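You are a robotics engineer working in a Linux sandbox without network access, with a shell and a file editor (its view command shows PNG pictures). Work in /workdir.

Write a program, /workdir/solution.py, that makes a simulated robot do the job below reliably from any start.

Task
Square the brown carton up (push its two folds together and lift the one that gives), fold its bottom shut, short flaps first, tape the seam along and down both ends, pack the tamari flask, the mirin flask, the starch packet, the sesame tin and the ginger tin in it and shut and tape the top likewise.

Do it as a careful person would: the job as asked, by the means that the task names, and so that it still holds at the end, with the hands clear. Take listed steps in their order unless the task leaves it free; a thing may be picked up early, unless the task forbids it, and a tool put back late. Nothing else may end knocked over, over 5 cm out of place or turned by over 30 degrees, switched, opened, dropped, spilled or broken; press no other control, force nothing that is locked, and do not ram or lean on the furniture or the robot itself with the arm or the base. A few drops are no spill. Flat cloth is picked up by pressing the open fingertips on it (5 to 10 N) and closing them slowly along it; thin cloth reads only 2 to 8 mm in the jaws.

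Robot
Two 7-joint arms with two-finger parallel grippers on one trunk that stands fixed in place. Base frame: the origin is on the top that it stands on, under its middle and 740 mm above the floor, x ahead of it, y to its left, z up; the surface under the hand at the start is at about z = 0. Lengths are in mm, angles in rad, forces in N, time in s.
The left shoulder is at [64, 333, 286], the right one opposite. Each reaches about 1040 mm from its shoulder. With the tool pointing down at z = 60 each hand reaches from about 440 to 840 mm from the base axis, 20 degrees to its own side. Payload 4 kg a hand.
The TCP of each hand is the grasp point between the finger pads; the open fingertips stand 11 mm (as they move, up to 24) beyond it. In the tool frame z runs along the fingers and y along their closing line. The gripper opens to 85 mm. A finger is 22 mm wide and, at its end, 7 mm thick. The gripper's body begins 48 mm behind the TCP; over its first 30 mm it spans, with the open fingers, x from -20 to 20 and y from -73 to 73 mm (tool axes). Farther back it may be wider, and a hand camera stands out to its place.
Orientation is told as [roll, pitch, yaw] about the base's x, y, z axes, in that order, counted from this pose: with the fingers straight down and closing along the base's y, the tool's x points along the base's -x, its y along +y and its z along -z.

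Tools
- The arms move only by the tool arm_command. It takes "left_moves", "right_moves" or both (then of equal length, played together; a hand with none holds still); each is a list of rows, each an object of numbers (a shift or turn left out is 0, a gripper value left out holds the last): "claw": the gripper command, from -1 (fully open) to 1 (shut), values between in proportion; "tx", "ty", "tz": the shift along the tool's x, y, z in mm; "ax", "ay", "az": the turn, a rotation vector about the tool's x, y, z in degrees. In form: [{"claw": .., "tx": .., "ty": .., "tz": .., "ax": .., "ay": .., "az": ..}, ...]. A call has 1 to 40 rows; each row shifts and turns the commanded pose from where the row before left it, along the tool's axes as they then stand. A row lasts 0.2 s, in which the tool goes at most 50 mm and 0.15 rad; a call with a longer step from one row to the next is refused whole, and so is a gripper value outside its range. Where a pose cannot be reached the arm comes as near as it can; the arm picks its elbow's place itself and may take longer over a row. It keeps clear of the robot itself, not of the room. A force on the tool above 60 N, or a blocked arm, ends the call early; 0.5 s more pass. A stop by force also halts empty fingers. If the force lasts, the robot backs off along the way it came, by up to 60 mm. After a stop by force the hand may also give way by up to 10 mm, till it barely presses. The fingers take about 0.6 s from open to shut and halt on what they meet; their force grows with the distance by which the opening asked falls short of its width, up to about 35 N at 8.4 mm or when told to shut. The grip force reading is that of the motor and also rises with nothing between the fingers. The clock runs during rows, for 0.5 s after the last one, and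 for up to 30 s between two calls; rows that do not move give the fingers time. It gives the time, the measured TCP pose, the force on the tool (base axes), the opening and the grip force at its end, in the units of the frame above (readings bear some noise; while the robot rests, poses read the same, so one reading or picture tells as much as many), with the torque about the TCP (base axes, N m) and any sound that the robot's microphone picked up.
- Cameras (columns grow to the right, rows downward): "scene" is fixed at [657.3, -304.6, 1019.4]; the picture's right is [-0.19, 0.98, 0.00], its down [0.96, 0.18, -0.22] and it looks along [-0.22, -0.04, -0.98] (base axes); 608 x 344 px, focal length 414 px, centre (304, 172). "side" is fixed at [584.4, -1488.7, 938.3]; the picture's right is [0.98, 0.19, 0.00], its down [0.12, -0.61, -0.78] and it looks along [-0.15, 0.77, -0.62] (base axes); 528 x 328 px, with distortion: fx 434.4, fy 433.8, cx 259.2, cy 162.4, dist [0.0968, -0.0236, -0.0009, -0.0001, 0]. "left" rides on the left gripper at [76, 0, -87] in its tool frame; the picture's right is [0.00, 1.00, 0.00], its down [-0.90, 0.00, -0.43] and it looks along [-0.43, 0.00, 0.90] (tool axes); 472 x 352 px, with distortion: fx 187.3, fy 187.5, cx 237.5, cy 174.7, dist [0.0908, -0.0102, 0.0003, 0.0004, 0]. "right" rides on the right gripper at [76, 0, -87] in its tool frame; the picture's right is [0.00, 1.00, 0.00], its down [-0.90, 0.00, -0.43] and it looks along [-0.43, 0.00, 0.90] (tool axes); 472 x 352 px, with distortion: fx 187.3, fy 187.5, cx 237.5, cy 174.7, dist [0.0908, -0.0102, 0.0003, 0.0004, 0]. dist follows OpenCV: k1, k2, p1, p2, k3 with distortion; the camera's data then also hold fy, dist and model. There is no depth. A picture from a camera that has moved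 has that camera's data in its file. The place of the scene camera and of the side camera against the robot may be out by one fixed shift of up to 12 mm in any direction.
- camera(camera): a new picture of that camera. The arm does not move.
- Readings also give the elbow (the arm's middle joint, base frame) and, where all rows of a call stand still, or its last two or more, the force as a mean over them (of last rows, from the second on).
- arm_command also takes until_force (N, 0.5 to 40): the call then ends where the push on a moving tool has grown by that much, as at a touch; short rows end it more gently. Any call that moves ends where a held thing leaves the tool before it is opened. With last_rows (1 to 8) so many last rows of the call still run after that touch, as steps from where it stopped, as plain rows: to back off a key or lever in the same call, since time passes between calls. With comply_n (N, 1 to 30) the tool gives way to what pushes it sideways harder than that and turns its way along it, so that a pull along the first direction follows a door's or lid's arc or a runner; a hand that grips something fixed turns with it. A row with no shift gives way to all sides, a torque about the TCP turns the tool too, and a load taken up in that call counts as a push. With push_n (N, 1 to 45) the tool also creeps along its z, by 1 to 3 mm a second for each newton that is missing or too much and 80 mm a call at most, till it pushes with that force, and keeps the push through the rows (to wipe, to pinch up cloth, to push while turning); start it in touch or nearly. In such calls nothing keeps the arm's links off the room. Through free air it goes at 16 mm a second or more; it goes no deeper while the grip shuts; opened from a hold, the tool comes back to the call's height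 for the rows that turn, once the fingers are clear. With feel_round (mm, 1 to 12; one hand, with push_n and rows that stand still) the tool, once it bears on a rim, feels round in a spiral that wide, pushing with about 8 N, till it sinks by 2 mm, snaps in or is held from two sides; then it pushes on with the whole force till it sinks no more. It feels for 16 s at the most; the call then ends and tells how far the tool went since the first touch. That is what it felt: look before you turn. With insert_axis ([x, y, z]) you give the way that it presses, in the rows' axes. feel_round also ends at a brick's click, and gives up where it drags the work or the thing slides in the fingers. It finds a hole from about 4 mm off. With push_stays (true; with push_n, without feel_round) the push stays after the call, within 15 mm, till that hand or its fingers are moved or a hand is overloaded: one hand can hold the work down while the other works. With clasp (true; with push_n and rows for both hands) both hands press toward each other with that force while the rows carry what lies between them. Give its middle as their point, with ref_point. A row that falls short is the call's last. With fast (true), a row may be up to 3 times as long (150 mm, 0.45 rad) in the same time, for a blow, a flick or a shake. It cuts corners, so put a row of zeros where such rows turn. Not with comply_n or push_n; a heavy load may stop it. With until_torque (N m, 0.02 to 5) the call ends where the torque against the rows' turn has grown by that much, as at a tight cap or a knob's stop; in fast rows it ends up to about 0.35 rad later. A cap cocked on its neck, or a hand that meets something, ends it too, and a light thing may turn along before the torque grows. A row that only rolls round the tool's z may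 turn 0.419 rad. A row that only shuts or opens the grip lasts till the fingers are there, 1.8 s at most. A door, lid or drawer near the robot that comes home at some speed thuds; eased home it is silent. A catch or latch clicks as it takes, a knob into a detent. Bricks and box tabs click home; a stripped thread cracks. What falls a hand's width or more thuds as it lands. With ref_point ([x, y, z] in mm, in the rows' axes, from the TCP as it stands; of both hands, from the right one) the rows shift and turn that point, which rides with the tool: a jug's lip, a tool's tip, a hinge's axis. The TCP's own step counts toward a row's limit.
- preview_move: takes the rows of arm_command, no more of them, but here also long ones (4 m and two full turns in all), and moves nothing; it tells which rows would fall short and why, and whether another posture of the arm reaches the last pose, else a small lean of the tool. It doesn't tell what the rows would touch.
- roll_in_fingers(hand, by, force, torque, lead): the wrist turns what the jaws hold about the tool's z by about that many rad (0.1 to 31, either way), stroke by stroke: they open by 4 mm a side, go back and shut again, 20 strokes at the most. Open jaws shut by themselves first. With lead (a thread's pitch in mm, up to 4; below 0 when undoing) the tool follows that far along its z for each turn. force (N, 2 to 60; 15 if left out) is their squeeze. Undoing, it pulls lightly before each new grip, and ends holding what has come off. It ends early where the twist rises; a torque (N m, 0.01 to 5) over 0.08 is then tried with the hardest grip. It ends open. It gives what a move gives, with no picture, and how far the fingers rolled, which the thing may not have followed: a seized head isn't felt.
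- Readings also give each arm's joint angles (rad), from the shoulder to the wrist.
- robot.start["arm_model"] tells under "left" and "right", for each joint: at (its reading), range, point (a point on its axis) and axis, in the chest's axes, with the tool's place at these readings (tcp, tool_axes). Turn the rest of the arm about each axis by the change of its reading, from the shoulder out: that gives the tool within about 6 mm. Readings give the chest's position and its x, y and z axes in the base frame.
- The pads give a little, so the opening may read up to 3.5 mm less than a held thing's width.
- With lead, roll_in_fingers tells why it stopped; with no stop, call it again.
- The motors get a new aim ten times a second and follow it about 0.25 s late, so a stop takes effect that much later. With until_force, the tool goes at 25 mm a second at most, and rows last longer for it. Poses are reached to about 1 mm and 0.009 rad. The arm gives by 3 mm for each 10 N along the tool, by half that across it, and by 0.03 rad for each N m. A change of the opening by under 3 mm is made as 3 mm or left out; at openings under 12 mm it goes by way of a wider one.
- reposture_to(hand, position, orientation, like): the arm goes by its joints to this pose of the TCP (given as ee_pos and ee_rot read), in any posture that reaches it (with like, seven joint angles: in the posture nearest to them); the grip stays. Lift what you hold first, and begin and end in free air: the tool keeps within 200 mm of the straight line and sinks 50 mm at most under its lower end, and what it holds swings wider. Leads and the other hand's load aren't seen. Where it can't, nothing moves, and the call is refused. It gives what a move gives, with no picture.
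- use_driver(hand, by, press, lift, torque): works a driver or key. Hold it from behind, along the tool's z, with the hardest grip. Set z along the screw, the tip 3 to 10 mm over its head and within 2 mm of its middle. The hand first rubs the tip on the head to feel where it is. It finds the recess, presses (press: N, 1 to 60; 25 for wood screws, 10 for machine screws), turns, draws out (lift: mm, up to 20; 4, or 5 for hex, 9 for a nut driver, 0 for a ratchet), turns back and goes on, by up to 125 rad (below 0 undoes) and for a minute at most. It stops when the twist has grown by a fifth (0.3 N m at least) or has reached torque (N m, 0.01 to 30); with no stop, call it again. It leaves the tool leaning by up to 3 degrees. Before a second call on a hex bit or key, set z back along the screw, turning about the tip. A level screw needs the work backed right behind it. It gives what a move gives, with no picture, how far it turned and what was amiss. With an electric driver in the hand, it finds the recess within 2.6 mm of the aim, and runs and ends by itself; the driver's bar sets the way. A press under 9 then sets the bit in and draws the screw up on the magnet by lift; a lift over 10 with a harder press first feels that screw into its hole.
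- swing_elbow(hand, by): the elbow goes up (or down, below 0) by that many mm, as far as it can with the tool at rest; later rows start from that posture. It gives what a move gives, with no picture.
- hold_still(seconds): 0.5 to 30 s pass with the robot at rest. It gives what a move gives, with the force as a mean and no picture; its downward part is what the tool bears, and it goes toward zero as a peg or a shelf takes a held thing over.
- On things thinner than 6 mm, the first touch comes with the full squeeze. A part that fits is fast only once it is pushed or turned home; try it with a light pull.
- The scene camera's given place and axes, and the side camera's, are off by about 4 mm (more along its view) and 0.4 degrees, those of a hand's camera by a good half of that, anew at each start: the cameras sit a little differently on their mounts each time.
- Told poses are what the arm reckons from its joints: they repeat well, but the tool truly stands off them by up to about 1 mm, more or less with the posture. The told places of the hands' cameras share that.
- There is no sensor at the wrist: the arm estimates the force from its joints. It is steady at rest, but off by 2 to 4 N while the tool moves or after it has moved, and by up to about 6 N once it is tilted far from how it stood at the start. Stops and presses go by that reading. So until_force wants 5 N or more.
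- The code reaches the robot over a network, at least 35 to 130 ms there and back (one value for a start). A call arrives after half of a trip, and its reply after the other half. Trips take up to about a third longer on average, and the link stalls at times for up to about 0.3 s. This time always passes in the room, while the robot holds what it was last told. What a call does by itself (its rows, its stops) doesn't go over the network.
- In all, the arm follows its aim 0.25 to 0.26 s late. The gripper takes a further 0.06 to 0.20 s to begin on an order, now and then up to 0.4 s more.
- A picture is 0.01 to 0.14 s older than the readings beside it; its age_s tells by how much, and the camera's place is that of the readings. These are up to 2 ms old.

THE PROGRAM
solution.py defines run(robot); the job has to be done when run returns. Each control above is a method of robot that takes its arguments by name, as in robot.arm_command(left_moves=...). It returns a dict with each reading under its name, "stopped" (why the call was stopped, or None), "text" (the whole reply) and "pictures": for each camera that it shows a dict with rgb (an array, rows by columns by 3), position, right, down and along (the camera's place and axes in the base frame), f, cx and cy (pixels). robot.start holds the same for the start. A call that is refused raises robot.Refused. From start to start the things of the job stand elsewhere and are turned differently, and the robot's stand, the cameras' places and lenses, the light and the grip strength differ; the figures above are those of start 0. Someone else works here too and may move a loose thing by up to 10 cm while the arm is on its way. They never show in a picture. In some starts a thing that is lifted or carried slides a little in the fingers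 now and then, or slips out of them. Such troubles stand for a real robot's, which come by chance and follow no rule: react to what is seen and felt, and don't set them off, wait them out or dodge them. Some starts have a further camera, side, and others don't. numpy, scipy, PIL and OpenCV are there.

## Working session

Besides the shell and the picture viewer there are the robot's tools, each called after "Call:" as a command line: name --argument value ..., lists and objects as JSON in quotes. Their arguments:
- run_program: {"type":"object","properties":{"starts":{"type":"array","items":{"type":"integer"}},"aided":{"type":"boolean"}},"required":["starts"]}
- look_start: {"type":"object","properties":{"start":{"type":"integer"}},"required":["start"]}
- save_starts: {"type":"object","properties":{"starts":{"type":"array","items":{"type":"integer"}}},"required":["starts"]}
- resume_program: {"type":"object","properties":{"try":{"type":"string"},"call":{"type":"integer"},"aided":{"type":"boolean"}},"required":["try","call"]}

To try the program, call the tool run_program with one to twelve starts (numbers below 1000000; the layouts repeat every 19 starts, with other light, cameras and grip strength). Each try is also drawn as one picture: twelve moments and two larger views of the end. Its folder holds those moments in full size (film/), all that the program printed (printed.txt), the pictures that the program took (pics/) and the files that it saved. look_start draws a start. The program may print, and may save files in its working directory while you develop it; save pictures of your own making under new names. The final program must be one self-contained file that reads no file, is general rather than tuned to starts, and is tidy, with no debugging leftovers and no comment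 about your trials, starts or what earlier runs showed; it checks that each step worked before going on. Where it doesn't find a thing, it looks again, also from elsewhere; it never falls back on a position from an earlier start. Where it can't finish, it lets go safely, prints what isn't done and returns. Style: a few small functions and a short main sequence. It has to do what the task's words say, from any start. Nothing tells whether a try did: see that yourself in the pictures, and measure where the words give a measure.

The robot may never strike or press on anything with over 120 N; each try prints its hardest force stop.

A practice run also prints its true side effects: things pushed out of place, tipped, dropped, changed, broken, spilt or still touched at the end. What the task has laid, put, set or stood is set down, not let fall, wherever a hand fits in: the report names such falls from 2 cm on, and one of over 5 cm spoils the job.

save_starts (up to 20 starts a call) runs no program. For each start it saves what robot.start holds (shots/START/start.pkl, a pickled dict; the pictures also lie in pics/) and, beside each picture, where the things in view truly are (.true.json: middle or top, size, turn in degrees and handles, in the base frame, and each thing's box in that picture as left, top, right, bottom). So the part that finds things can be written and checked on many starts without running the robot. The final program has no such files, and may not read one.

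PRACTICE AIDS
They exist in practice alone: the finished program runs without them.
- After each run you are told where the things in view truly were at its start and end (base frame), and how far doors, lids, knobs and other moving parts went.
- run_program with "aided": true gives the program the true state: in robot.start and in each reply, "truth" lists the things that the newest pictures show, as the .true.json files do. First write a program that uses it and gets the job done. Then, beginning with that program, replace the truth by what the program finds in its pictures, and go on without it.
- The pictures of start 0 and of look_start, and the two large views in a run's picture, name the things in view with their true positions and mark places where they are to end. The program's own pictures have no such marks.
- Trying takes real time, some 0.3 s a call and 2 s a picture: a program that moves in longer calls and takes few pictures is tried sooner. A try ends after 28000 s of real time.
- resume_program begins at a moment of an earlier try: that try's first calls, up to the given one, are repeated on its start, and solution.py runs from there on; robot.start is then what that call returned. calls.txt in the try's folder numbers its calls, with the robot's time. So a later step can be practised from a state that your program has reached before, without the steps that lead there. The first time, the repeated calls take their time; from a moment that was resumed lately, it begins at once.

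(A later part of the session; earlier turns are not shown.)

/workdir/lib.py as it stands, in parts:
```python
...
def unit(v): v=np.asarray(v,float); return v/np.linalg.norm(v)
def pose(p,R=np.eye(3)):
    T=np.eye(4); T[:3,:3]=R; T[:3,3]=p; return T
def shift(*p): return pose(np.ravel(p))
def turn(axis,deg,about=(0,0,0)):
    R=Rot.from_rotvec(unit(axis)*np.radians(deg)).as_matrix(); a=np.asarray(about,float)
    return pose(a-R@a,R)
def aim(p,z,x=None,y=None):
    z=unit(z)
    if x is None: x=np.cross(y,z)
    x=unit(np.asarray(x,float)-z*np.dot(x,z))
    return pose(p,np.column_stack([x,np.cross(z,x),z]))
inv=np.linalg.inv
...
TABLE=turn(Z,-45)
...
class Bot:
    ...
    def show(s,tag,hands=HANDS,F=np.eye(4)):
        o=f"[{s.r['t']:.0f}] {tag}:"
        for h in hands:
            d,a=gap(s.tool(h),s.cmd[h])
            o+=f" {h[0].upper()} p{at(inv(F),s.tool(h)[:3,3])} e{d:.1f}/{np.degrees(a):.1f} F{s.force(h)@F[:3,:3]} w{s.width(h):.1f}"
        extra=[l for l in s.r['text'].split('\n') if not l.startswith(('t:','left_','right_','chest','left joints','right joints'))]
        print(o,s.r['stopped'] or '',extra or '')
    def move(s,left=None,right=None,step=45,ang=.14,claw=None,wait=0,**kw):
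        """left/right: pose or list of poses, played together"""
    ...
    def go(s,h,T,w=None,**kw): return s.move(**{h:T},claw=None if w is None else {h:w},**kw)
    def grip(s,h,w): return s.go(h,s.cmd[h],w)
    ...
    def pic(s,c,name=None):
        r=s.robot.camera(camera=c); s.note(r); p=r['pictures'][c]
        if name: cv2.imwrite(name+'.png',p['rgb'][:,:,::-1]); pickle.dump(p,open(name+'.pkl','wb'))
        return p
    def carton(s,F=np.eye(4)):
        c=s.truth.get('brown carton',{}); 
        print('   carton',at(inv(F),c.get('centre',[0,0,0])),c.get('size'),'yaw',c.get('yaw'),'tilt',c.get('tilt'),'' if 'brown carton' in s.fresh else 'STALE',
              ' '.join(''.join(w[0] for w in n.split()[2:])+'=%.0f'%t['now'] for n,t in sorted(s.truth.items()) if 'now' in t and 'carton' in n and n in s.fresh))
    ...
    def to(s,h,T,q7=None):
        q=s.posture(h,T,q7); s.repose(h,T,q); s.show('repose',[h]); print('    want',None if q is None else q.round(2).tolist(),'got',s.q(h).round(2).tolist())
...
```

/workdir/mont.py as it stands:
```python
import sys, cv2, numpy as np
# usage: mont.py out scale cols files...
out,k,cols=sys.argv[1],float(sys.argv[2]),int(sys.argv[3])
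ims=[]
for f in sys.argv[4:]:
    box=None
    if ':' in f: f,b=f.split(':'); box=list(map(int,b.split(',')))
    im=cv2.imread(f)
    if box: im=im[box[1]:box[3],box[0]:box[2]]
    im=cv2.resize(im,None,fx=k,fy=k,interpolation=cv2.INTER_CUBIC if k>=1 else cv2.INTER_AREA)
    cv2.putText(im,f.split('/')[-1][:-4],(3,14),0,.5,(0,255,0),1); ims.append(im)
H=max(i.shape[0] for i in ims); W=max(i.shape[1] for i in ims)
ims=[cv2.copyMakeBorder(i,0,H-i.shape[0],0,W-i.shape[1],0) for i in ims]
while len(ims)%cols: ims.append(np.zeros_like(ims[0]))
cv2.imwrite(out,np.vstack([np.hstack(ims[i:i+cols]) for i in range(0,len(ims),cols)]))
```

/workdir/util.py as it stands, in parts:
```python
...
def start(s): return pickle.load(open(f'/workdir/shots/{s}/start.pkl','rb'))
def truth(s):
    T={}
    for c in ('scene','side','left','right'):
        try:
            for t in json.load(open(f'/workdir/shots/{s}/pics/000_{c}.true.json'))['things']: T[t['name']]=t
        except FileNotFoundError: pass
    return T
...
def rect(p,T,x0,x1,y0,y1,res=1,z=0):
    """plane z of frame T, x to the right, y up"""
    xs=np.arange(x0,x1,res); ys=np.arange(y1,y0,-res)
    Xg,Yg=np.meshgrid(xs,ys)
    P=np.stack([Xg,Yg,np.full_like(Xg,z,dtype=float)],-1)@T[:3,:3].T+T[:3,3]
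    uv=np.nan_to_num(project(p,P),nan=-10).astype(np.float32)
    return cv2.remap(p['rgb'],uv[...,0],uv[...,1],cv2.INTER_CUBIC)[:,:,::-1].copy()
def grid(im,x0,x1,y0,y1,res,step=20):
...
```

View /workdir/v/c1.png

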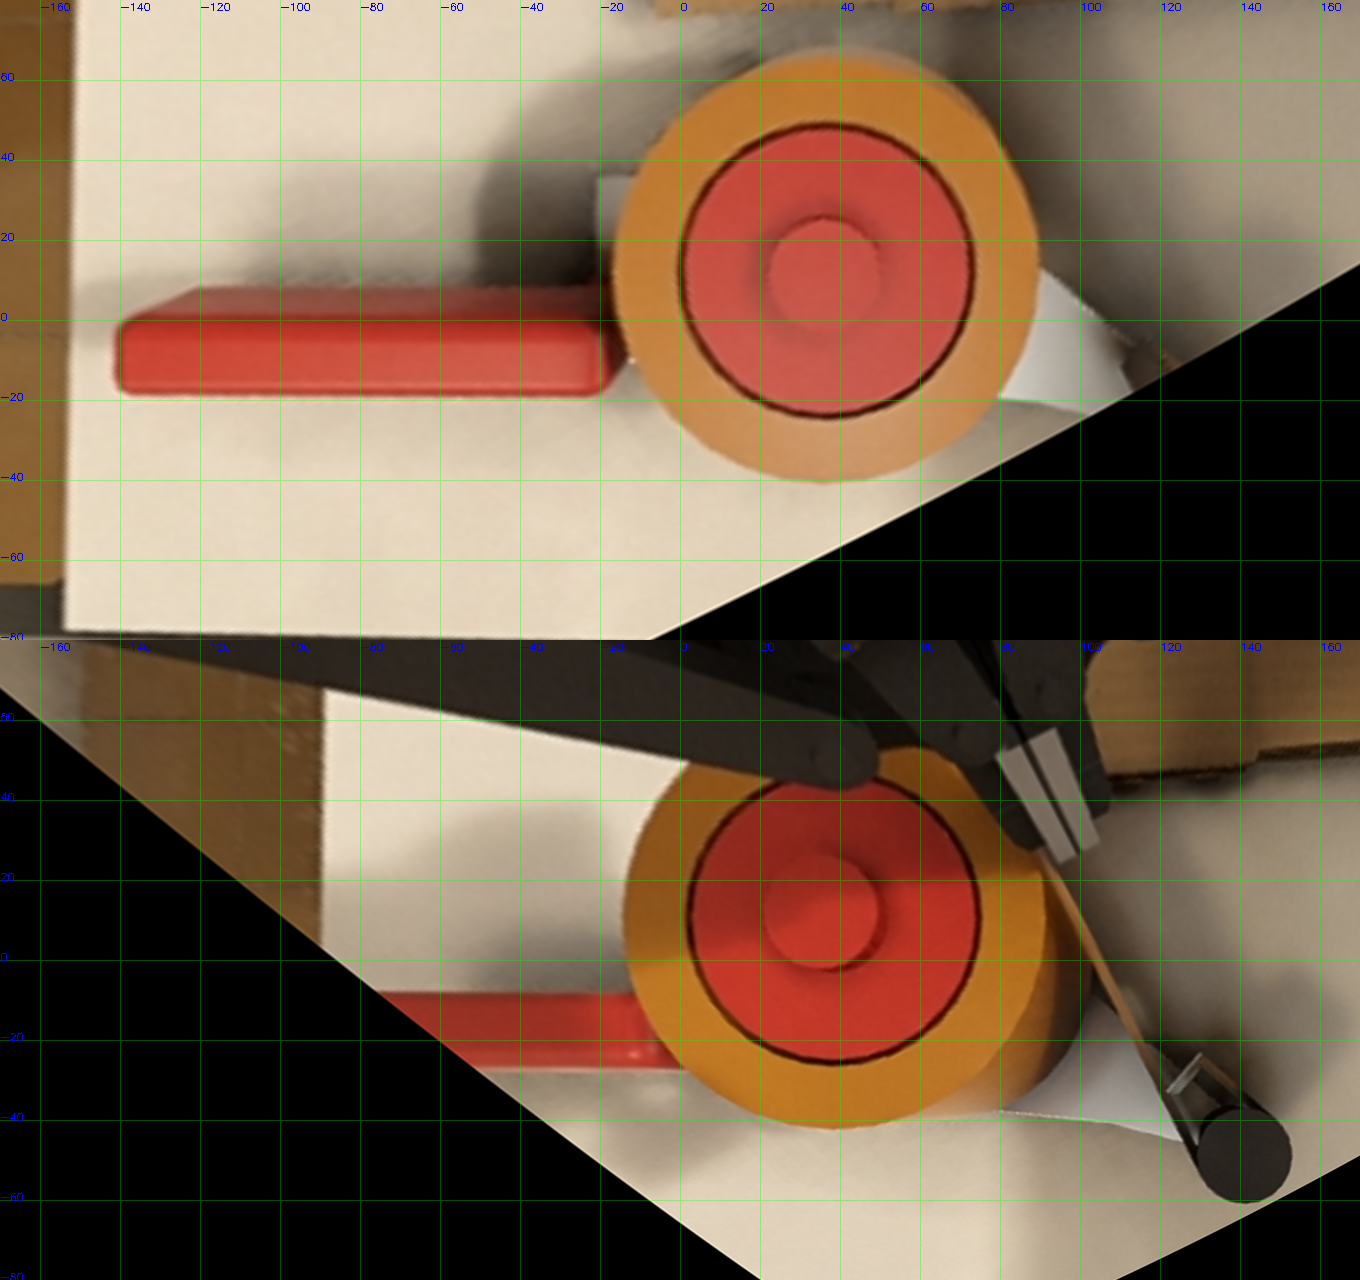

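```bash
cd /workdir; python3 -c "
from util import *; from lib import *
ims=[]
B=(-300,1300,-400,550,3.2)
for s in range(19):
    d=start(s)
    im=grid(rect(d['pictures']['scene'],TABLE,*B),*B,step=200)
    cv2.putText(im,str(s),(25,35),0,1,(0,255,0),2)
    ims.append(im)
ims.append(ims[0]*0)
cv2.imwrite('v/c1.png',np.vstack([np.hstack(ims[i:i+4]) for i in range(0,20,4)]))
for s in range(19):
    T=truth(s); P=np.array([at(inv(TABLE),t['centre'])[:2] for n,t in T.items() if n.split()[-1] in ('flask','tin','packet')])
    c=T['brown carton inside']; 
    print(s,'goods u',P[:,0].min().round(),P[:,0].max().round(),'v',P[:,1].min().round(),P[:,1].max().round(),'carton',at(inv(TABLE),at(pose(c['top'])@turn(Z,c['yaw']),[70,42,0]))[:2],c['yaw']+45)
"
```

```text
0 goods u 429.0 544.0 v -151.0 141.0 carton [774.4  19.5] -12.0
1 goods u 496.0 641.0 v -189.0 127.0 carton [781.5 -91.9] 15.0
2 goods u 513.0 732.0 v -150.0 45.0 carton [ 899.9 -149.8] 4.0
3 goods u 431.0 584.0 v -198.0 132.0 carton [722.9 -65.7] -8.0
4 goods u 424.0 653.0 v -88.0 162.0 carton [ 775.2 -104. ] -28.0
5 goods u 446.0 546.0 v -177.0 132.0 carton [775.  -84.6] 0.0
6 goods u 431.0 551.0 v -187.0 128.0 carton [733.    9.8] 86.0
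7 goods u 503.0 658.0 v -184.0 145.0 carton [775.  -84.6] 0.0
8 goods u 571.0 663.0 v -211.0 110.0 carton [ 899.6 -103.9] 15.0
9 goods u 392.0 494.0 v -192.0 150.0 carton [706.6  30. ] 6.0
10 goods u 517.0 648.0 v -190.0 134.0 carton [906.  -96.6] 19.0
11 goods u 520.0 656.0 v -203.0 142.0 carton [874.7 -83.9] 0.0
12 goods u 424.0 598.0 v -204.0 137.0 carton [ 817.6 -119.2] 6.0
13 goods u 429.0 569.0 v -220.0 106.0 carton [793.2 -95.7] 8.0
14 goods u 472.0 541.0 v -207.0 158.0 carton [775.  -84.6] 0.0
15 goods u 549.0 724.0 v -219.0 113.0 carton [884.5 -47.9] 11.0
16 goods u 418.0 628.0 v -173.0 65.0 carton [ 793.7 -123.3] -14.0
17 goods u 498.0 713.0 v -180.0 145.0 carton [823.8 -79.8] -3.0
18 goods u 419.0 588.0 v -124.0 120.0 carton [ 811.4 -126.7] -7.0
```

View /workdir/v/c1.png

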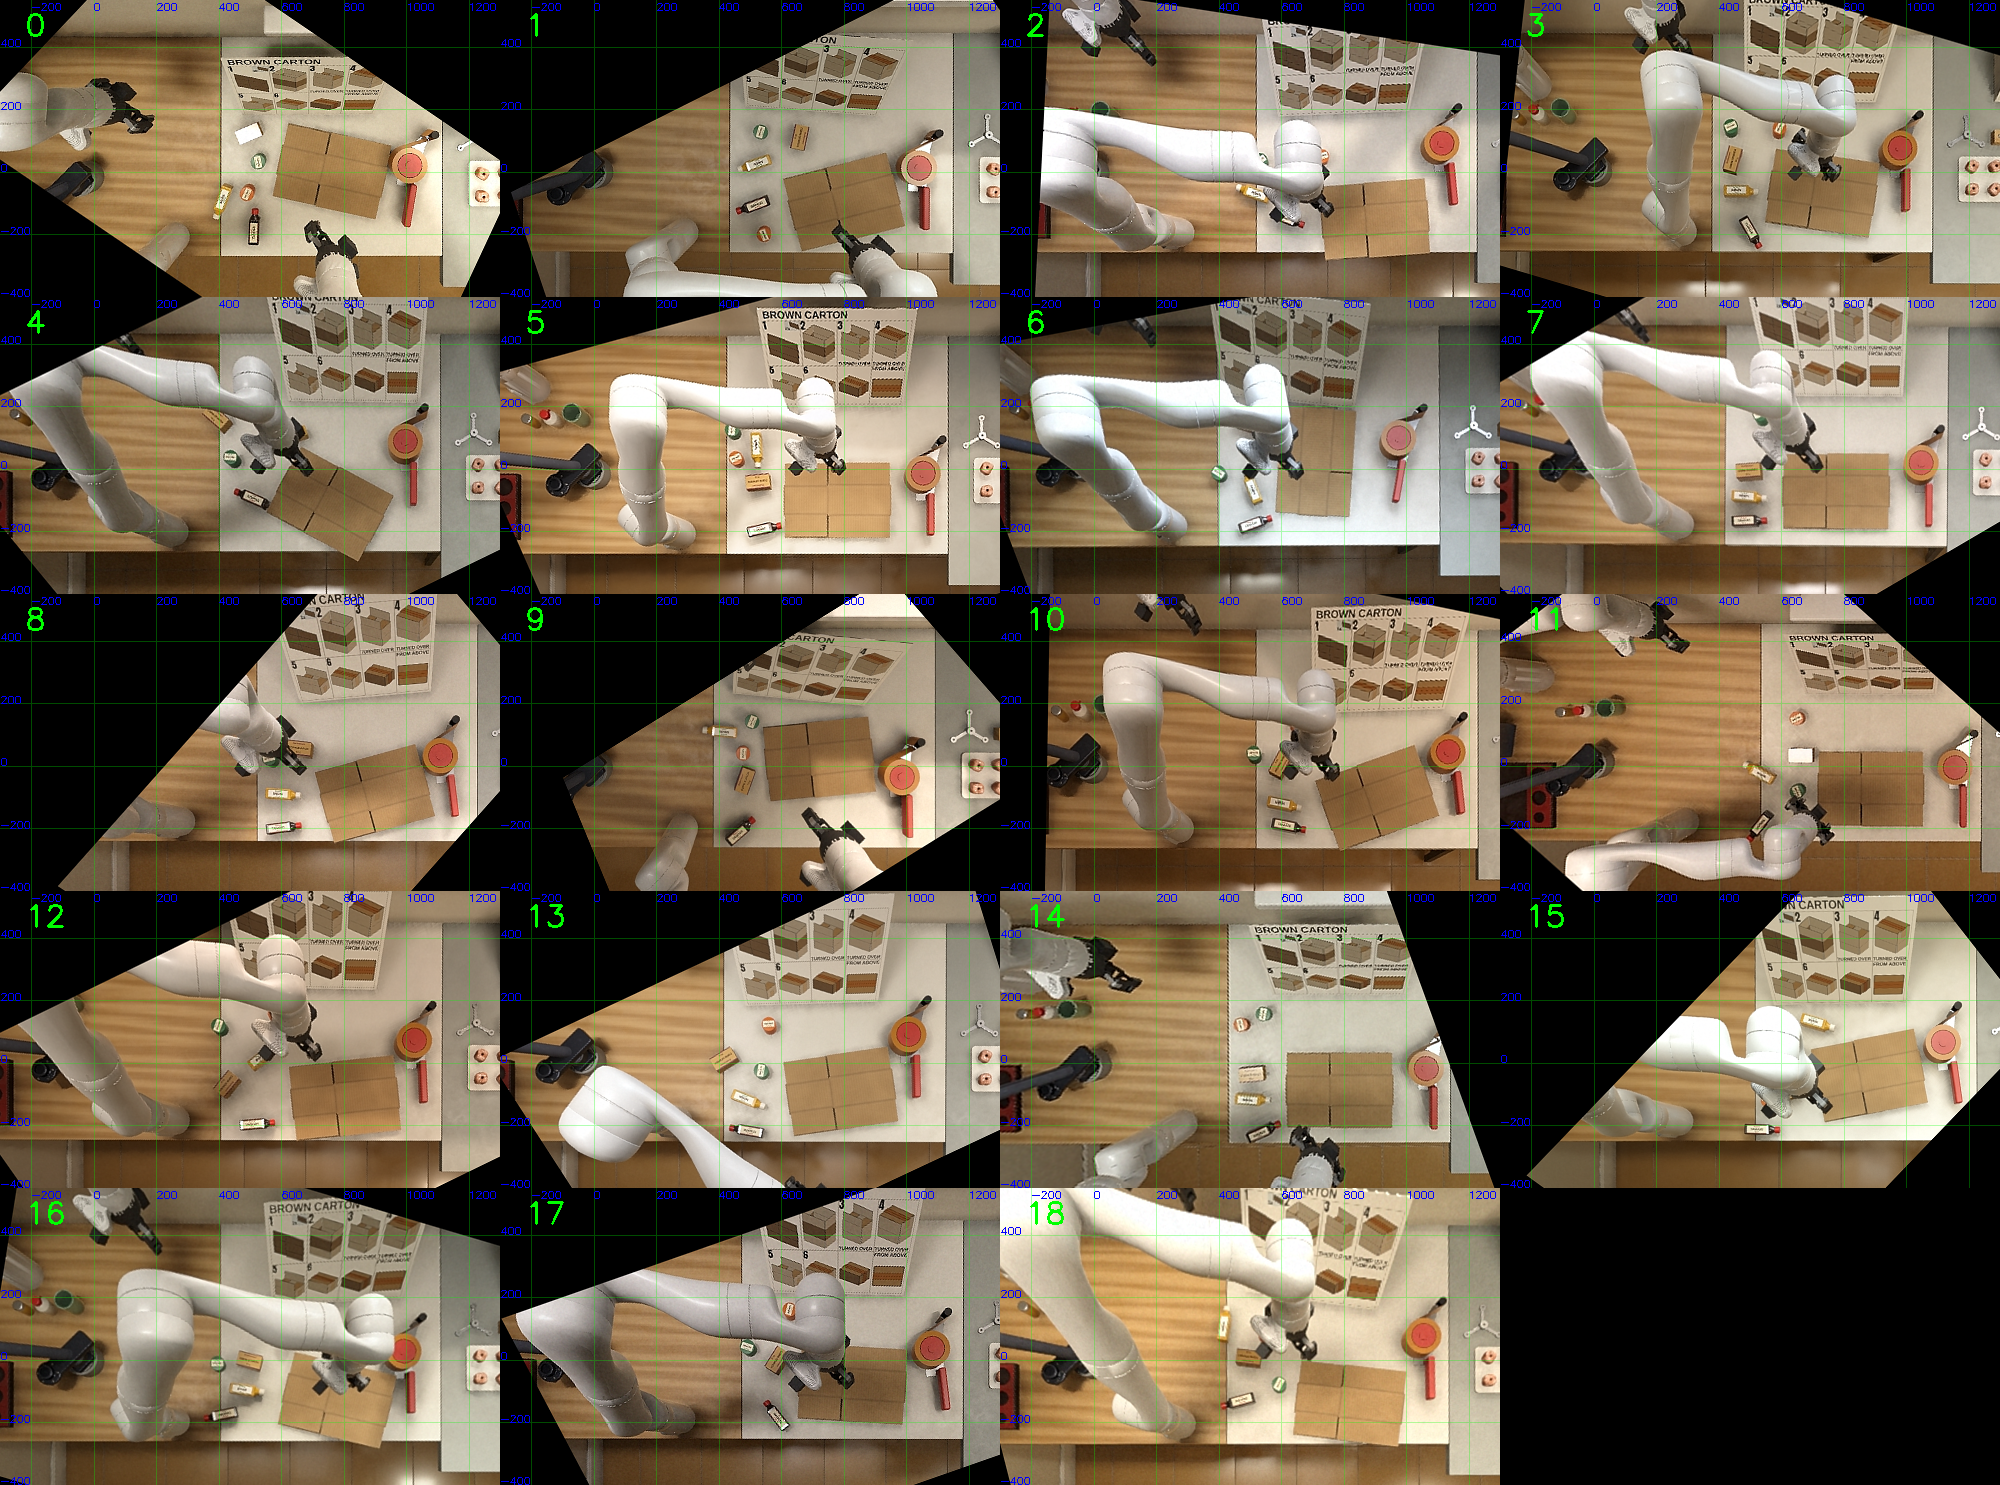

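```bash
cd /workdir; cat >> lib.py <<'EOF'
def tip(w): return 24-57*(1-np.sqrt(1-((w/2-5)/57)**2))
def flat_frame(b):
    c=b.truth['brown carton inside']
    return pose([*c['top'][:2],0])@turn(Z,c['yaw'])@shift(70,42,0)
EOF
cat > solution.py <<'EOF'
import sys; sys.path.insert(0,'/workdir')
from lib import *
def run(robot):
    b=Bot(robot); C=flat_frame(b)
    T=C@aim([0,0,13+11],-Z,x=X)
    b.to('right',shift(0,0,120)@T); b.pic('right','a'); b.carton(TABLE)
    b.go('right',shift(0,0,12)@T); b.show('above',['right'],TABLE)
    for dz in (2,0,-2,-4):
        b.go('right',shift(0,0,dz)@T,wait=2); b.show(f'dz{dz}',['right'],TABLE)
    b.go('right',C@shift(0,-110,0)@inv(C)@b.cmd['right'],step=10); b.show('dragged',['right'],TABLE)
    b.go('right',shift(0,0,120)@b.cmd['right']); b.pic('right','b'); b.carton(TABLE)
    C=flat_frame(b)
    T=C@aim([0,-118-11-30,60],[0,1,-.45],x=X)
    b.to('right',T); b.pic('right','c')
    T=C@aim([0,-118-11-30,20],[0,1,-.45],x=Z)
    b.to('right',T); b.pic('right','d')
    T=C@aim([0,-118-11-30,-60],[0,1,.3],x=Z)
    b.to('right',T); b.pic('right','e')
EOF
```

```text
(no output)
```

Call:
run_program --starts '[7]' --aided true

```text
start 7: the program crashed; ended at 26 s after 15 calls; force stops 0; side effects: none; picture: runs/008_start7/film.png
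truly, at the start (base frame, mm): brown carton middle [439.0, -558.0, 2.0], turned -45.0 degrees; tamari flask middle [227.0, -487.0, 17.0], turned -42.0 degrees; brown carton inside top [409.0, -588.0, 74.0], turned -45.0 degrees; mirin flask middle [280.0, -434.0, 17.0], turned -49.0 degrees; starch packet middle [335.0, -376.0, 18.0], turned -40.0 degrees; sesame tin middle [484.0, -279.0, 19.0], turned 156.0 degrees; ginger tin middle [515.0, -415.0, 20.0], turned 119.0 degrees; brown carton left wall middle [418.0, -537.0, 8.0], turned to 2.0 degrees (shut 90.0, open 0.0); brown carton left top flap middle [474.0, -480.0, 8.0], turned to 0.0 degrees (shut 90.0, open 0.0); brown carton left bottom flap middle [361.0, -593.0, 8.0], turned to 0.0 degrees (shut 90.0, open 0.0); brown carton front top flap middle [498.0, -499.0, 2.0], turned to 0.0 degrees (shut 90.0, open 0.0); brown carton front bottom flap middle [380.0, -617.0, 2.0], turned to 0.0 degrees (shut 90.0, open 0.0); brown carton back wall middle [538.0, -657.0, 11.0], turned to 178.0 degrees (shut 90.0, open 0.0); brown carton back top flap middle [597.0, -598.0, 11.0], turned to 0.0 degrees (shut 90.0, open 0.0); brown carton back bottom flap middle [479.0, -716.0, 11.0], turned to 0.0 degrees (shut 90.0, open 0.0); brown carton right wall middle [559.0, -678.0, 4.0], turned to 2.0 degrees (shut 90.0, open 0.0)
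truly, at the end (base frame, mm): brown carton middle [374.0, -627.0, 2.0], turned -44.0 degrees; tamari flask middle [227.0, -487.0, 17.0], turned -42.0 degrees; brown carton inside top [344.0, -657.0, 74.0], turned -44.0 degrees; mirin flask middle [280.0, -434.0, 17.0], turned -49.0 degrees; starch packet middle [335.0, -376.0, 18.0], turned -40.0 degrees; sesame tin middle [484.0, -279.0, 19.0], turned 156.0 degrees; ginger tin middle [515.0, -415.0, 20.0], turned 119.0 degrees; brown carton back bottom flap middle [415.0, -785.0, 10.0], turned to 0.5 degrees (shut 90.0, open 0.0); brown carton front bottom flap middle [315.0, -687.0, 2.0], turned to 0.1 degrees (shut 90.0, open 0.0); brown carton right bottom flap middle [439.0, -803.0, 4.0], turned to -0.0 degrees (shut 90.0, open 0.0); brown carton left bottom flap middle [296.0, -663.0, 8.0], turned to 0.0 degrees (shut 90.0, open 0.0); brown carton back wall middle [474.0, -725.0, 11.0], turned to 178.0 degrees (shut 90.0, open 0.0); brown carton right wall middle [495.0, -746.0, 4.0], turned to 2.0 degrees (shut 90.0, open 0.0); brown carton left wall middle [352.0, -606.0, 8.0], turned to 2.0 degrees (shut 90.0, open 0.0); brown carton back top flap middle [533.0, -665.0, 11.0], turned to 0.0 degrees (shut 90.0, open 0.0); brown carton front top flap middle [433.0, -567.0, 2.0], turned to 0.1 degrees (shut 90.0, open 0.0)
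truly, parts that move: brown carton left wall turns from 90 (shut) to 0 (open) degrees: 2 at the start, 2 to 2 on the way, 2 at the end; brown carton left top flap turns from 90 (shut) to 0 (open) degrees: 0 at the start, 0 to 0 on the way, 0 at the end; brown carton left bottom flap turns from 90 (shut) to 0 (open) degrees: 0 at the start, 0 to 0 on the way, 0 at the end; brown carton front top flap turns from 90 (shut) to 0 (open) degrees: 0 at the start, 0 to 0.1 on the way, 0.1 at the end; brown carton front bottom flap turns from 90 (shut) to 0 (open) degrees: 0 at the start, 0 to 0.1 on the way, 0.1 at the end; brown carton back wall turns from 90 (shut) to 0 (open) degrees: 178 at the start, 178 to 178 on the way, 178 at the end; brown carton back top flap turns from 90 (shut) to 0 (open) degrees: 0 at the start, 0 to 0 on the way, 0 at the end; brown carton back bottom flap turns from 90 (shut) to 0 (open) degrees: 0 at the start, 0 to 0.5 on the way, 0.5 at the end
[7] repose: R p[ 487.9 -607.6  143.9] e0.4/0.4 F[-1.6  0.9 -0.5] w85.1  
    want [-0.55, 0.63, 0.05, 1.52, -0.04, 0.99, -0.18] got [-0.55, 0.63, 0.04, 1.52, -0.02, 0.99, -0.2]
   carton [705.  -84.1   2. ] [200.0, 96.0, 4.0] yaw -45.0 tilt 0  bbf=0 btf=0 bw=178 fbf=0 ftf=0 lbf=0 ltf=0 lw=2 rw=2
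[8] above: R p[775.1 -84.1  35.6] e0.6/0.2 F[-0.7  0.3  0.1] w85.1  
[10] dz2: R p[774.5 -84.8  26.6] e0.8/0.2 F[-0.7  0.3  0.1] w85.1  
[11] dz0: R p[774.8 -84.4  24.1] e0.2/0.2 F[-1.1 -0.1  0.5] w85.1  
[12] dz-2: R p[774.9 -84.4  22.7] e0.7/0.2 F[-0.4 -0.2  2.5] w85.1  
[13] dz-4: R p[774.9 -84.4  22.6] e2.6/0.2 F[-2.  -0.6  7. ] w85.5  
[16] dragged: R p[ 775.8 -192.3   22.6] e3.5/0.3 F[-0.9  1.3  5.4] w85.5  
   carton [ 707.8 -178.9    2. ] [200.0, 96.0, 4.0] yaw -44.0 tilt 0  bbf=0 btf=0 bw=178 fbf=0 ftf=0 lbf=0 lw=2 rbf=-0 rw=2
[20] repose: R p[ 313.2 -789.7   59.9] e0.2/0.1 F[-1.   0.2 -1.8] w85.1  
    want [-1.49, 1.36, -0.0, 0.84, -0.78, 1.81, 0.89] got [-1.5, 1.36, -0.03, 0.84, -0.76, 1.81, 0.89]
[26] repose: R p[ 313.2 -789.8   20.2] e0.2/0.3 F[-1.7 -0.7 -0.9] w85.1  
    want [-1.46, 1.44, 0.07, 0.79, -0.84, 1.81, 2.51] got [-1.48, 1.44, 0.01, 0.79, -0.79, 1.8, 2.48]
Traceback (most recent call last):
  File "solution.py", line 18, in run
    b.to('right',T); b.pic('right','e')
    ~~~~^^^^^^^^^^^
  File "/workdir/lib.py", line 136, in to
    q=s.posture(h,T,q7); s.repose(h,T,q); s.show('repose',[h]); print('    want',None if q is None else q.round(2).tolist(),'got',s.q(h).round(2).tolist())
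                         ~~~~~~~~^^^^^^^
  File "/workdir/lib.py", line 114, in repose
    s.r=s.robot.reposture_to(hand=h,position=[float(a) for a in T[:3,3]],orientation=[float(a) for a in Rot.from_matrix(T[:3,:3]@R0).as_euler('xyz')],**kw)
        ~~~~~~~~~~~~~~~~~~~~^^^^^^^^^^^^^^^^^^^^^^^^^^^^^^^^^^^^^^^^^^^^^^^^^^^^^^^^^^^^^^^^^^^^^^^^^^^^^^^^^^^^^^^^^^^^^^^^^^^^^^^^^^^^^^^^^^^^^^^^^^^^^^^
Refused: it found no way there; nothing moved
```

```bash
cd /workdir; P=runs/008_start7; python3 mont.py v/c1.png 1.6 2 $P/c.png $P/d.png
```

```text
(no output)
```

View /workdir/v/c1.png

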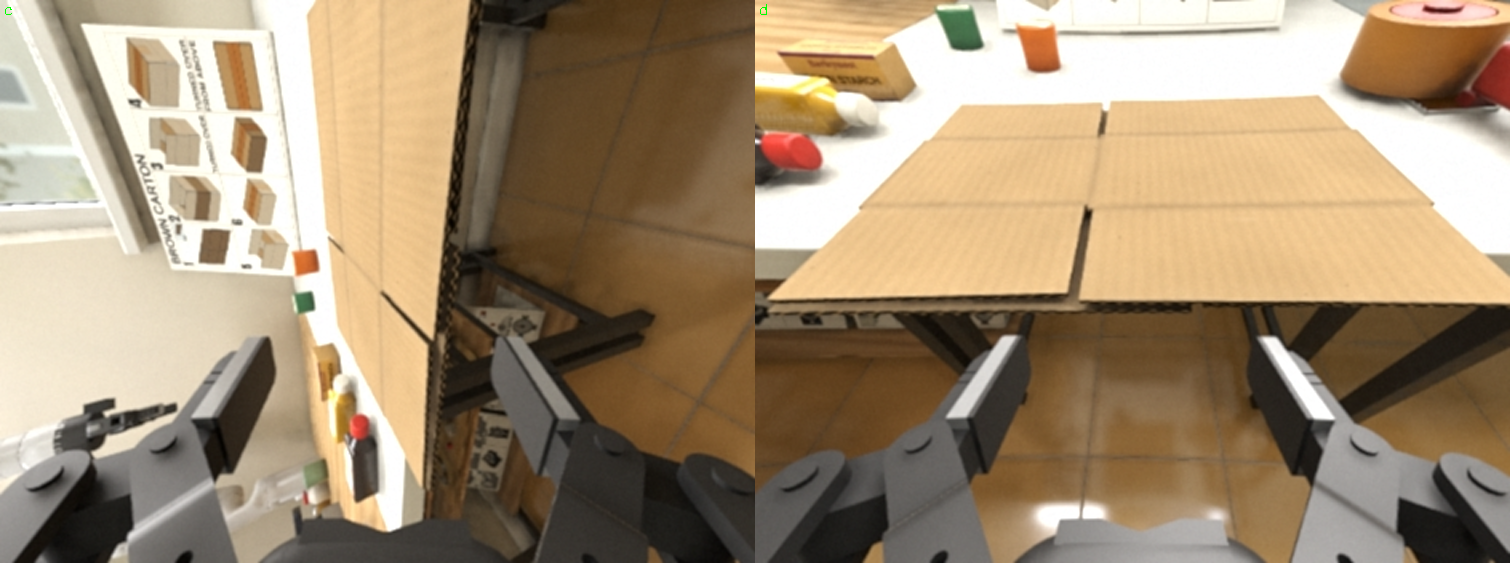

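```bash
cd /workdir; cat runs/008_start7/calls.txt | tr '\n' ';'; cat > solution.py <<'EOF'
import sys; sys.path.insert(0,'/workdir')
from lib import *
def run(robot):
    b=Bot(robot); b.pic('right'); C=flat_frame(b)
    T=C@aim([0,-118+15,7],[0,1,-.1],x=X)
    b.go('right',T@shift(0,0,-50),50); b.go('right',T,step=15); b.show('at',['right'],TABLE)
    b.grip('right',0); b.show('shut',['right'],TABLE); b.pic('right','a'); b.carton(TABLE)
    T=C@aim([0,-118+15,7],[0,1,0],x=X)
    b.go('right',shift(0,0,150)@T,step=15,wait=3); b.show('up',['right'],TABLE); b.pic('right','b'); b.pic('side','c'); b.carton(TABLE)
    b.go('right',b.cmd['right'],wait=20);b.show('up',['right'],TABLE); b.pic('side'); b.carton(TABLE)
EOF
```

```text
1 7.2 s reposture_to;2 7.3 s camera;3 8.4 s arm_command;4 9.6 s arm_command;5 10.8 s arm_command;6 11.9 s arm_command;7 13.1 s arm_command;8 15.8 s arm_command;9 17.1 s arm_command;10 17.1 s camera;11 20.5 s reposture_to;12 20.5 s camera;13 26.0 s reposture_to;14 26.0 s camera;
```

Call:
resume_program --try "008_start7" --call 11 --aided true

```text
start 7: the program ran to its end; ended at 33 s after 10 calls; force stops 0; side effects: carton back bottom is still touched; carton front bottom is still touched; picture: runs/009_start7/film.png
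truly, at the start (base frame, mm): brown carton middle [439.0, -558.0, 2.0], turned -45.0 degrees; tamari flask middle [227.0, -487.0, 17.0], turned -42.0 degrees; brown carton inside top [409.0, -588.0, 74.0], turned -45.0 degrees; mirin flask middle [280.0, -434.0, 17.0], turned -49.0 degrees; starch packet middle [335.0, -376.0, 18.0], turned -40.0 degrees; sesame tin middle [484.0, -279.0, 19.0], turned 156.0 degrees; ginger tin middle [515.0, -415.0, 20.0], turned 119.0 degrees; brown carton left wall middle [418.0, -537.0, 8.0], turned to 2.0 degrees (shut 90.0, open 0.0); brown carton left top flap middle [474.0, -480.0, 8.0], turned to 0.0 degrees (shut 90.0, open 0.0); brown carton left bottom flap middle [361.0, -593.0, 8.0], turned to 0.0 degrees (shut 90.0, open 0.0); brown carton front top flap middle [498.0, -499.0, 2.0], turned to 0.0 degrees (shut 90.0, open 0.0); brown carton front bottom flap middle [380.0, -617.0, 2.0], turned to 0.0 degrees (shut 90.0, open 0.0); brown carton back wall middle [538.0, -657.0, 11.0], turned to 178.0 degrees (shut 90.0, open 0.0); brown carton back top flap middle [597.0, -598.0, 11.0], turned to 0.0 degrees (shut 90.0, open 0.0); brown carton back bottom flap middle [479.0, -716.0, 11.0], turned to 0.0 degrees (shut 90.0, open 0.0); brown carton right wall middle [559.0, -678.0, 4.0], turned to 2.0 degrees (shut 90.0, open 0.0)
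truly, at the end (base frame, mm): brown carton middle [374.0, -626.0, 158.0], turned -44.0 degrees; tamari flask middle [227.0, -487.0, 17.0], turned -42.0 degrees; brown carton inside top [341.0, -660.0, 226.0], turned -44.0 degrees; mirin flask middle [280.0, -434.0, 17.0], turned -49.0 degrees; starch packet middle [335.0, -376.0, 18.0], turned -40.0 degrees; sesame tin middle [484.0, -279.0, 19.0], turned 156.0 degrees; ginger tin middle [515.0, -415.0, 20.0], turned 119.0 degrees; brown carton back bottom flap middle [415.0, -784.0, 161.0], turned to 0.0 degrees (shut 90.0, open 0.0); brown carton front bottom flap middle [315.0, -686.0, 154.0], turned to 4.3 degrees (shut 90.0, open 0.0); brown carton right bottom flap middle [440.0, -802.0, 155.0], turned to -0.1 degrees (shut 90.0, open 0.0); brown carton left bottom flap middle [296.0, -663.0, 160.0], turned to -3.7 degrees (shut 90.0, open 0.0); brown carton back wall middle [473.0, -725.0, 167.0], turned to 178.0 degrees (shut 90.0, open 0.0); brown carton right wall middle [495.0, -746.0, 161.0], turned to 2.0 degrees (shut 90.0, open 0.0); brown carton left wall middle [352.0, -606.0, 164.0], turned to 2.0 degrees (shut 90.0, open 0.0); brown carton back top flap middle [532.0, -665.0, 173.0], turned to 0.0 degrees (shut 90.0, open 0.0); brown carton front top flap middle [433.0, -567.0, 164.0], turned to 0.1 degrees (shut 90.0, open 0.0)
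truly, parts that move: brown carton left wall turns from 90 (shut) to 0 (open) degrees: 2 at the start, 2 to 2 on the way, 2 at the end; brown carton left top flap turns from 90 (shut) to 0 (open) degrees: 0 at the start, 0 to 0 on the way, 0 at the end; brown carton left bottom flap turns from 90 (shut) to 0 (open) degrees: 0 at the start, -4 to 0 on the way, -3.7 at the end; brown carton front top flap turns from 90 (shut) to 0 (open) degrees: 0 at the start, 0 to 0.1 on the way, 0.1 at the end; brown carton front bottom flap turns from 90 (shut) to 0 (open) degrees: 0 at the start, 0 to 4.6 on the way, 4.3 at the end; brown carton back wall turns from 90 (shut) to 0 (open) degrees: 178 at the start, 178 to 178 on the way, 178 at the end; brown carton back top flap turns from 90 (shut) to 0 (open) degrees: 0 at the start, 0 to 0 on the way, 0 at the end; brown carton back bottom flap turns from 90 (shut) to 0 (open) degrees: 0 at the start, -0.4 to 0.5 on the way, 0 at the end
[23] at: R p[ 779.1 -281.3    7.1] e0.3/0.3 F[-0.8 -1.6 -1.7] w50.2  
[25] shut: R p[ 779.2 -281.     9.1] e2.1/0.2 F[-1.1 -0.9  2.2] w9.9  
   carton [ 707.8 -178.9    2. ] [200.0, 96.0, 4.0] yaw -44.0 tilt 0  bbf=-0 btf=0 bw=178 fbf=5 ftf=0 lbf=-4 lw=2 rbf=-0 rw=2
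[28] up: R p[ 778.7 -280.9  157.3] e0.4/0.1 F[-0.8 -1.4 -2.6] w9.6  
   carton [ 707.1 -178.2  158. ] [200.0, 96.0, 4.0] yaw -44.0 tilt 4  bbf=-0 btf=0 bw=178 fbf=4 ftf=0 lbf=-4 lw=2 rbf=-0 rw=2
[33] up: R p[ 778.7 -280.9  157.3] e0.4/0.1 F[-0.8 -1.4 -2.5] w9.6  
   carton [ 707.1 -178.2  158. ] [200.0, 96.0, 4.0] yaw -44.0 tilt 4  bbf=0 btf=0 bw=178 fbf=4 ftf=0 lbf=-4 lw=2 rbf=-0 rw=2
```

```bash
cd /workdir; cat > solution.py <<'EOF'
import sys; sys.path.insert(0,'/workdir')
from lib import *
def run(robot):
    b=Bot(robot); b.pic('right'); C=flat_frame(b)
    w=50
    def F(y,z,pitch):   # lower pad's tip edge at (0,y,z)
        T=aim([0,y,z],[0,np.cos(np.radians(pitch)),-np.sin(np.radians(pitch))],x=X)
        s=np.sign(T[2,1])
        return C@T@shift(0,s*w/2,-tip(w))
    def st(tag): b.show(tag,['right'],TABLE); b.pic('right',tag); b.carton(TABLE)
    b.go('right',F(-140,7.5,30),w); 
    b.go('right',F(-112,7.5,30),step=5); st('a')
    b.go('right',F(-109,16,30),step=2); st('b')
    b.go('right',[F(-100,16,0)],step=3); st('c')
    b.go('right',[F(-70,14,0)],step=5); st('d')
EOF
```

```text
(no output)
```

Call:
resume_program --try "008_start7" --call 11 --aided true

```text
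start 7: the program ran to its end; ended at 29 s after 10 calls; force stops 0; side effects: carton back bottom is still touched; picture: runs/010_start7/film.png
truly, at the start (base frame, mm): brown carton middle [439.0, -558.0, 2.0], turned -45.0 degrees; tamari flask middle [227.0, -487.0, 17.0], turned -42.0 degrees; brown carton inside top [409.0, -588.0, 74.0], turned -45.0 degrees; mirin flask middle [280.0, -434.0, 17.0], turned -49.0 degrees; starch packet middle [335.0, -376.0, 18.0], turned -40.0 degrees; sesame tin middle [484.0, -279.0, 19.0], turned 156.0 degrees; ginger tin middle [515.0, -415.0, 20.0], turned 119.0 degrees; brown carton left wall middle [418.0, -537.0, 8.0], turned to 2.0 degrees (shut 90.0, open 0.0); brown carton left top flap middle [474.0, -480.0, 8.0], turned to 0.0 degrees (shut 90.0, open 0.0); brown carton left bottom flap middle [361.0, -593.0, 8.0], turned to 0.0 degrees (shut 90.0, open 0.0); brown carton front top flap middle [498.0, -499.0, 2.0], turned to 0.0 degrees (shut 90.0, open 0.0); brown carton front bottom flap middle [380.0, -617.0, 2.0], turned to 0.0 degrees (shut 90.0, open 0.0); brown carton back wall middle [538.0, -657.0, 11.0], turned to 178.0 degrees (shut 90.0, open 0.0); brown carton back top flap middle [597.0, -598.0, 11.0], turned to 0.0 degrees (shut 90.0, open 0.0); brown carton back bottom flap middle [479.0, -716.0, 11.0], turned to 0.0 degrees (shut 90.0, open 0.0); brown carton right wall middle [559.0, -678.0, 4.0], turned to 2.0 degrees (shut 90.0, open 0.0)
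truly, at the end (base frame, mm): tamari flask middle [227.0, -487.0, 17.0], turned -42.0 degrees; brown carton inside top [378.0, -621.0, 76.0], turned -44.0 degrees; mirin flask middle [280.0, -434.0, 17.0], turned -49.0 degrees; starch packet middle [335.0, -376.0, 18.0], turned -40.0 degrees; sesame tin middle [484.0, -279.0, 19.0], turned 156.0 degrees; ginger tin middle [515.0, -415.0, 20.0], turned 119.0 degrees; brown carton back bottom flap middle [449.0, -749.0, 14.0], turned to -0.4 degrees (shut 90.0, open 0.0); brown carton front bottom flap middle [348.0, -652.0, 5.0], turned to 0.1 degrees (shut 90.0, open 0.0); brown carton left bottom flap middle [329.0, -629.0, 11.0], turned to 0.0 degrees (shut 90.0, open 0.0); brown carton right bottom flap middle [474.0, -767.0, 7.0], turned to -0.0 degrees (shut 90.0, open 0.0); brown carton back wall middle [507.0, -688.0, 13.0], turned to 177.8 degrees (shut 90.0, open 0.0); brown carton left wall middle [384.0, -571.0, 10.0], turned to 2.2 degrees (shut 90.0, open 0.0); brown carton right wall middle [529.0, -709.0, 6.0], turned to 2.2 degrees (shut 90.0, open 0.0); brown carton back top flap middle [565.0, -627.0, 11.0], turned to 0.0 degrees (shut 90.0, open 0.0); brown carton front top flap middle [464.0, -531.0, 2.0], turned to 0.2 degrees (shut 90.0, open 0.0); brown carton left top flap middle [439.0, -513.0, 9.0], turned to 0.0 degrees (shut 90.0, open 0.0)
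truly, parts that move: brown carton left wall turns from 90 (shut) to 0 (open) degrees: 2 at the start, 2 to 2.2 on the way, 2.2 at the end; brown carton left top flap turns from 90 (shut) to 0 (open) degrees: 0 at the start, 0 to 0 on the way, 0 at the end; brown carton left bottom flap turns from 90 (shut) to 0 (open) degrees: 0 at the start, 0 to 0 on the way, 0 at the end; brown carton front top flap turns from 90 (shut) to 0 (open) degrees: 0 at the start, 0 to 0.2 on the way, 0.2 at the end; brown carton front bottom flap turns from 90 (shut) to 0 (open) degrees: 0 at the start, 0 to 0.1 on the way, 0.1 at the end; brown carton back wall turns from 90 (shut) to 0 (open) degrees: 178 at the start, 177.8 to 178 on the way, 177.8 at the end; brown carton back top flap turns from 90 (shut) to 0 (open) degrees: 0 at the start, 0 to 0 on the way, 0 at the end; brown carton back bottom flap turns from 90 (shut) to 0 (open) degrees: 0 at the start, -0.4 to 0.5 on the way, -0.4 at the end
[24] a: R p[ 779.4 -295.9   39.1] e0.8/0.2 F[-0.8 -2.5 -1.5] w50.5  
   carton [0. 0. 0.] None yaw None tilt None STALE bbf=0 btf=0 bw=178 fbf=0 ftf=0 lbf=0 ltf=0 lw=2 rbf=-0 rw=2
[25] b: R p[ 778.7 -292.    48.2] e0.6/0.2 F[-0.8 -1.8 -2.1] w50.5  
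   carton [0. 0. 0.] None yaw None tilt None STALE bbf=0 btf=0 bw=178 fbf=0 ftf=0 lbf=0 ltf=0 lw=2 rbf=-0 rw=2
[27] c: R p[ 779.5 -299.    40.9] e0.6/0.3 F[ 0.2 -2.5 -1.6] w50.5  
   carton [0. 0. 0.] None yaw None tilt None STALE bbf=-0 btf=0 bw=178 fbf=0 ftf=0 lbf=0 ltf=0 lw=2 rbf=-0 rw=2
[29] d: R p[ 778.5 -268.4   38.8] e0.2/0.2 F[-0.8 -1.4 -1.4] w50.5  
   carton [0. 0. 0.] None yaw None tilt None STALE bbf=-0 btf=0 bw=178 fbf=0 ftf=0 lbf=0 ltf=0 lw=2 rbf=-0 rw=2
```

```bash
cd /workdir; cat > solution.py <<'EOF'
import sys; sys.path.insert(0,'/workdir')
from lib import *
def finger(p,d,lean):
    """closed fingers; leading tip edge at p, pushing along horizontal d, leaning back"""
    d=unit(d); a=np.radians(lean)
    return aim(p,d*np.sin(a)-Z*np.cos(a),x=d)@shift(-11,0,-24)
def run(robot):
    b=Bot(robot); C=flat_frame(b)
    L=lambda x,z=14: C@finger([x,0,z],X,35)
    R=lambda x,z=2: C@finger([x,0,z],-X,0)@shift(11,0,0)@turn(Z,180)@shift(11,0,0)
    def st(tag): b.show(tag,F=C); b.pic('side',tag); b.carton(C)
    b.grip('left',0); b.grip('right',0)
    b.to('right',R(180,100)); b.to('left',L(-185,100))
    b.move(L(-180),R(180),step=20); st('a')
    for x in (170,166,163,160,157,154,150):
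        b.move(L(-x+3),R(x),step=3,wait=2); st(f'x{x}')
        if b.r['stopped']: break
EOF
```

```text
(no output)
```

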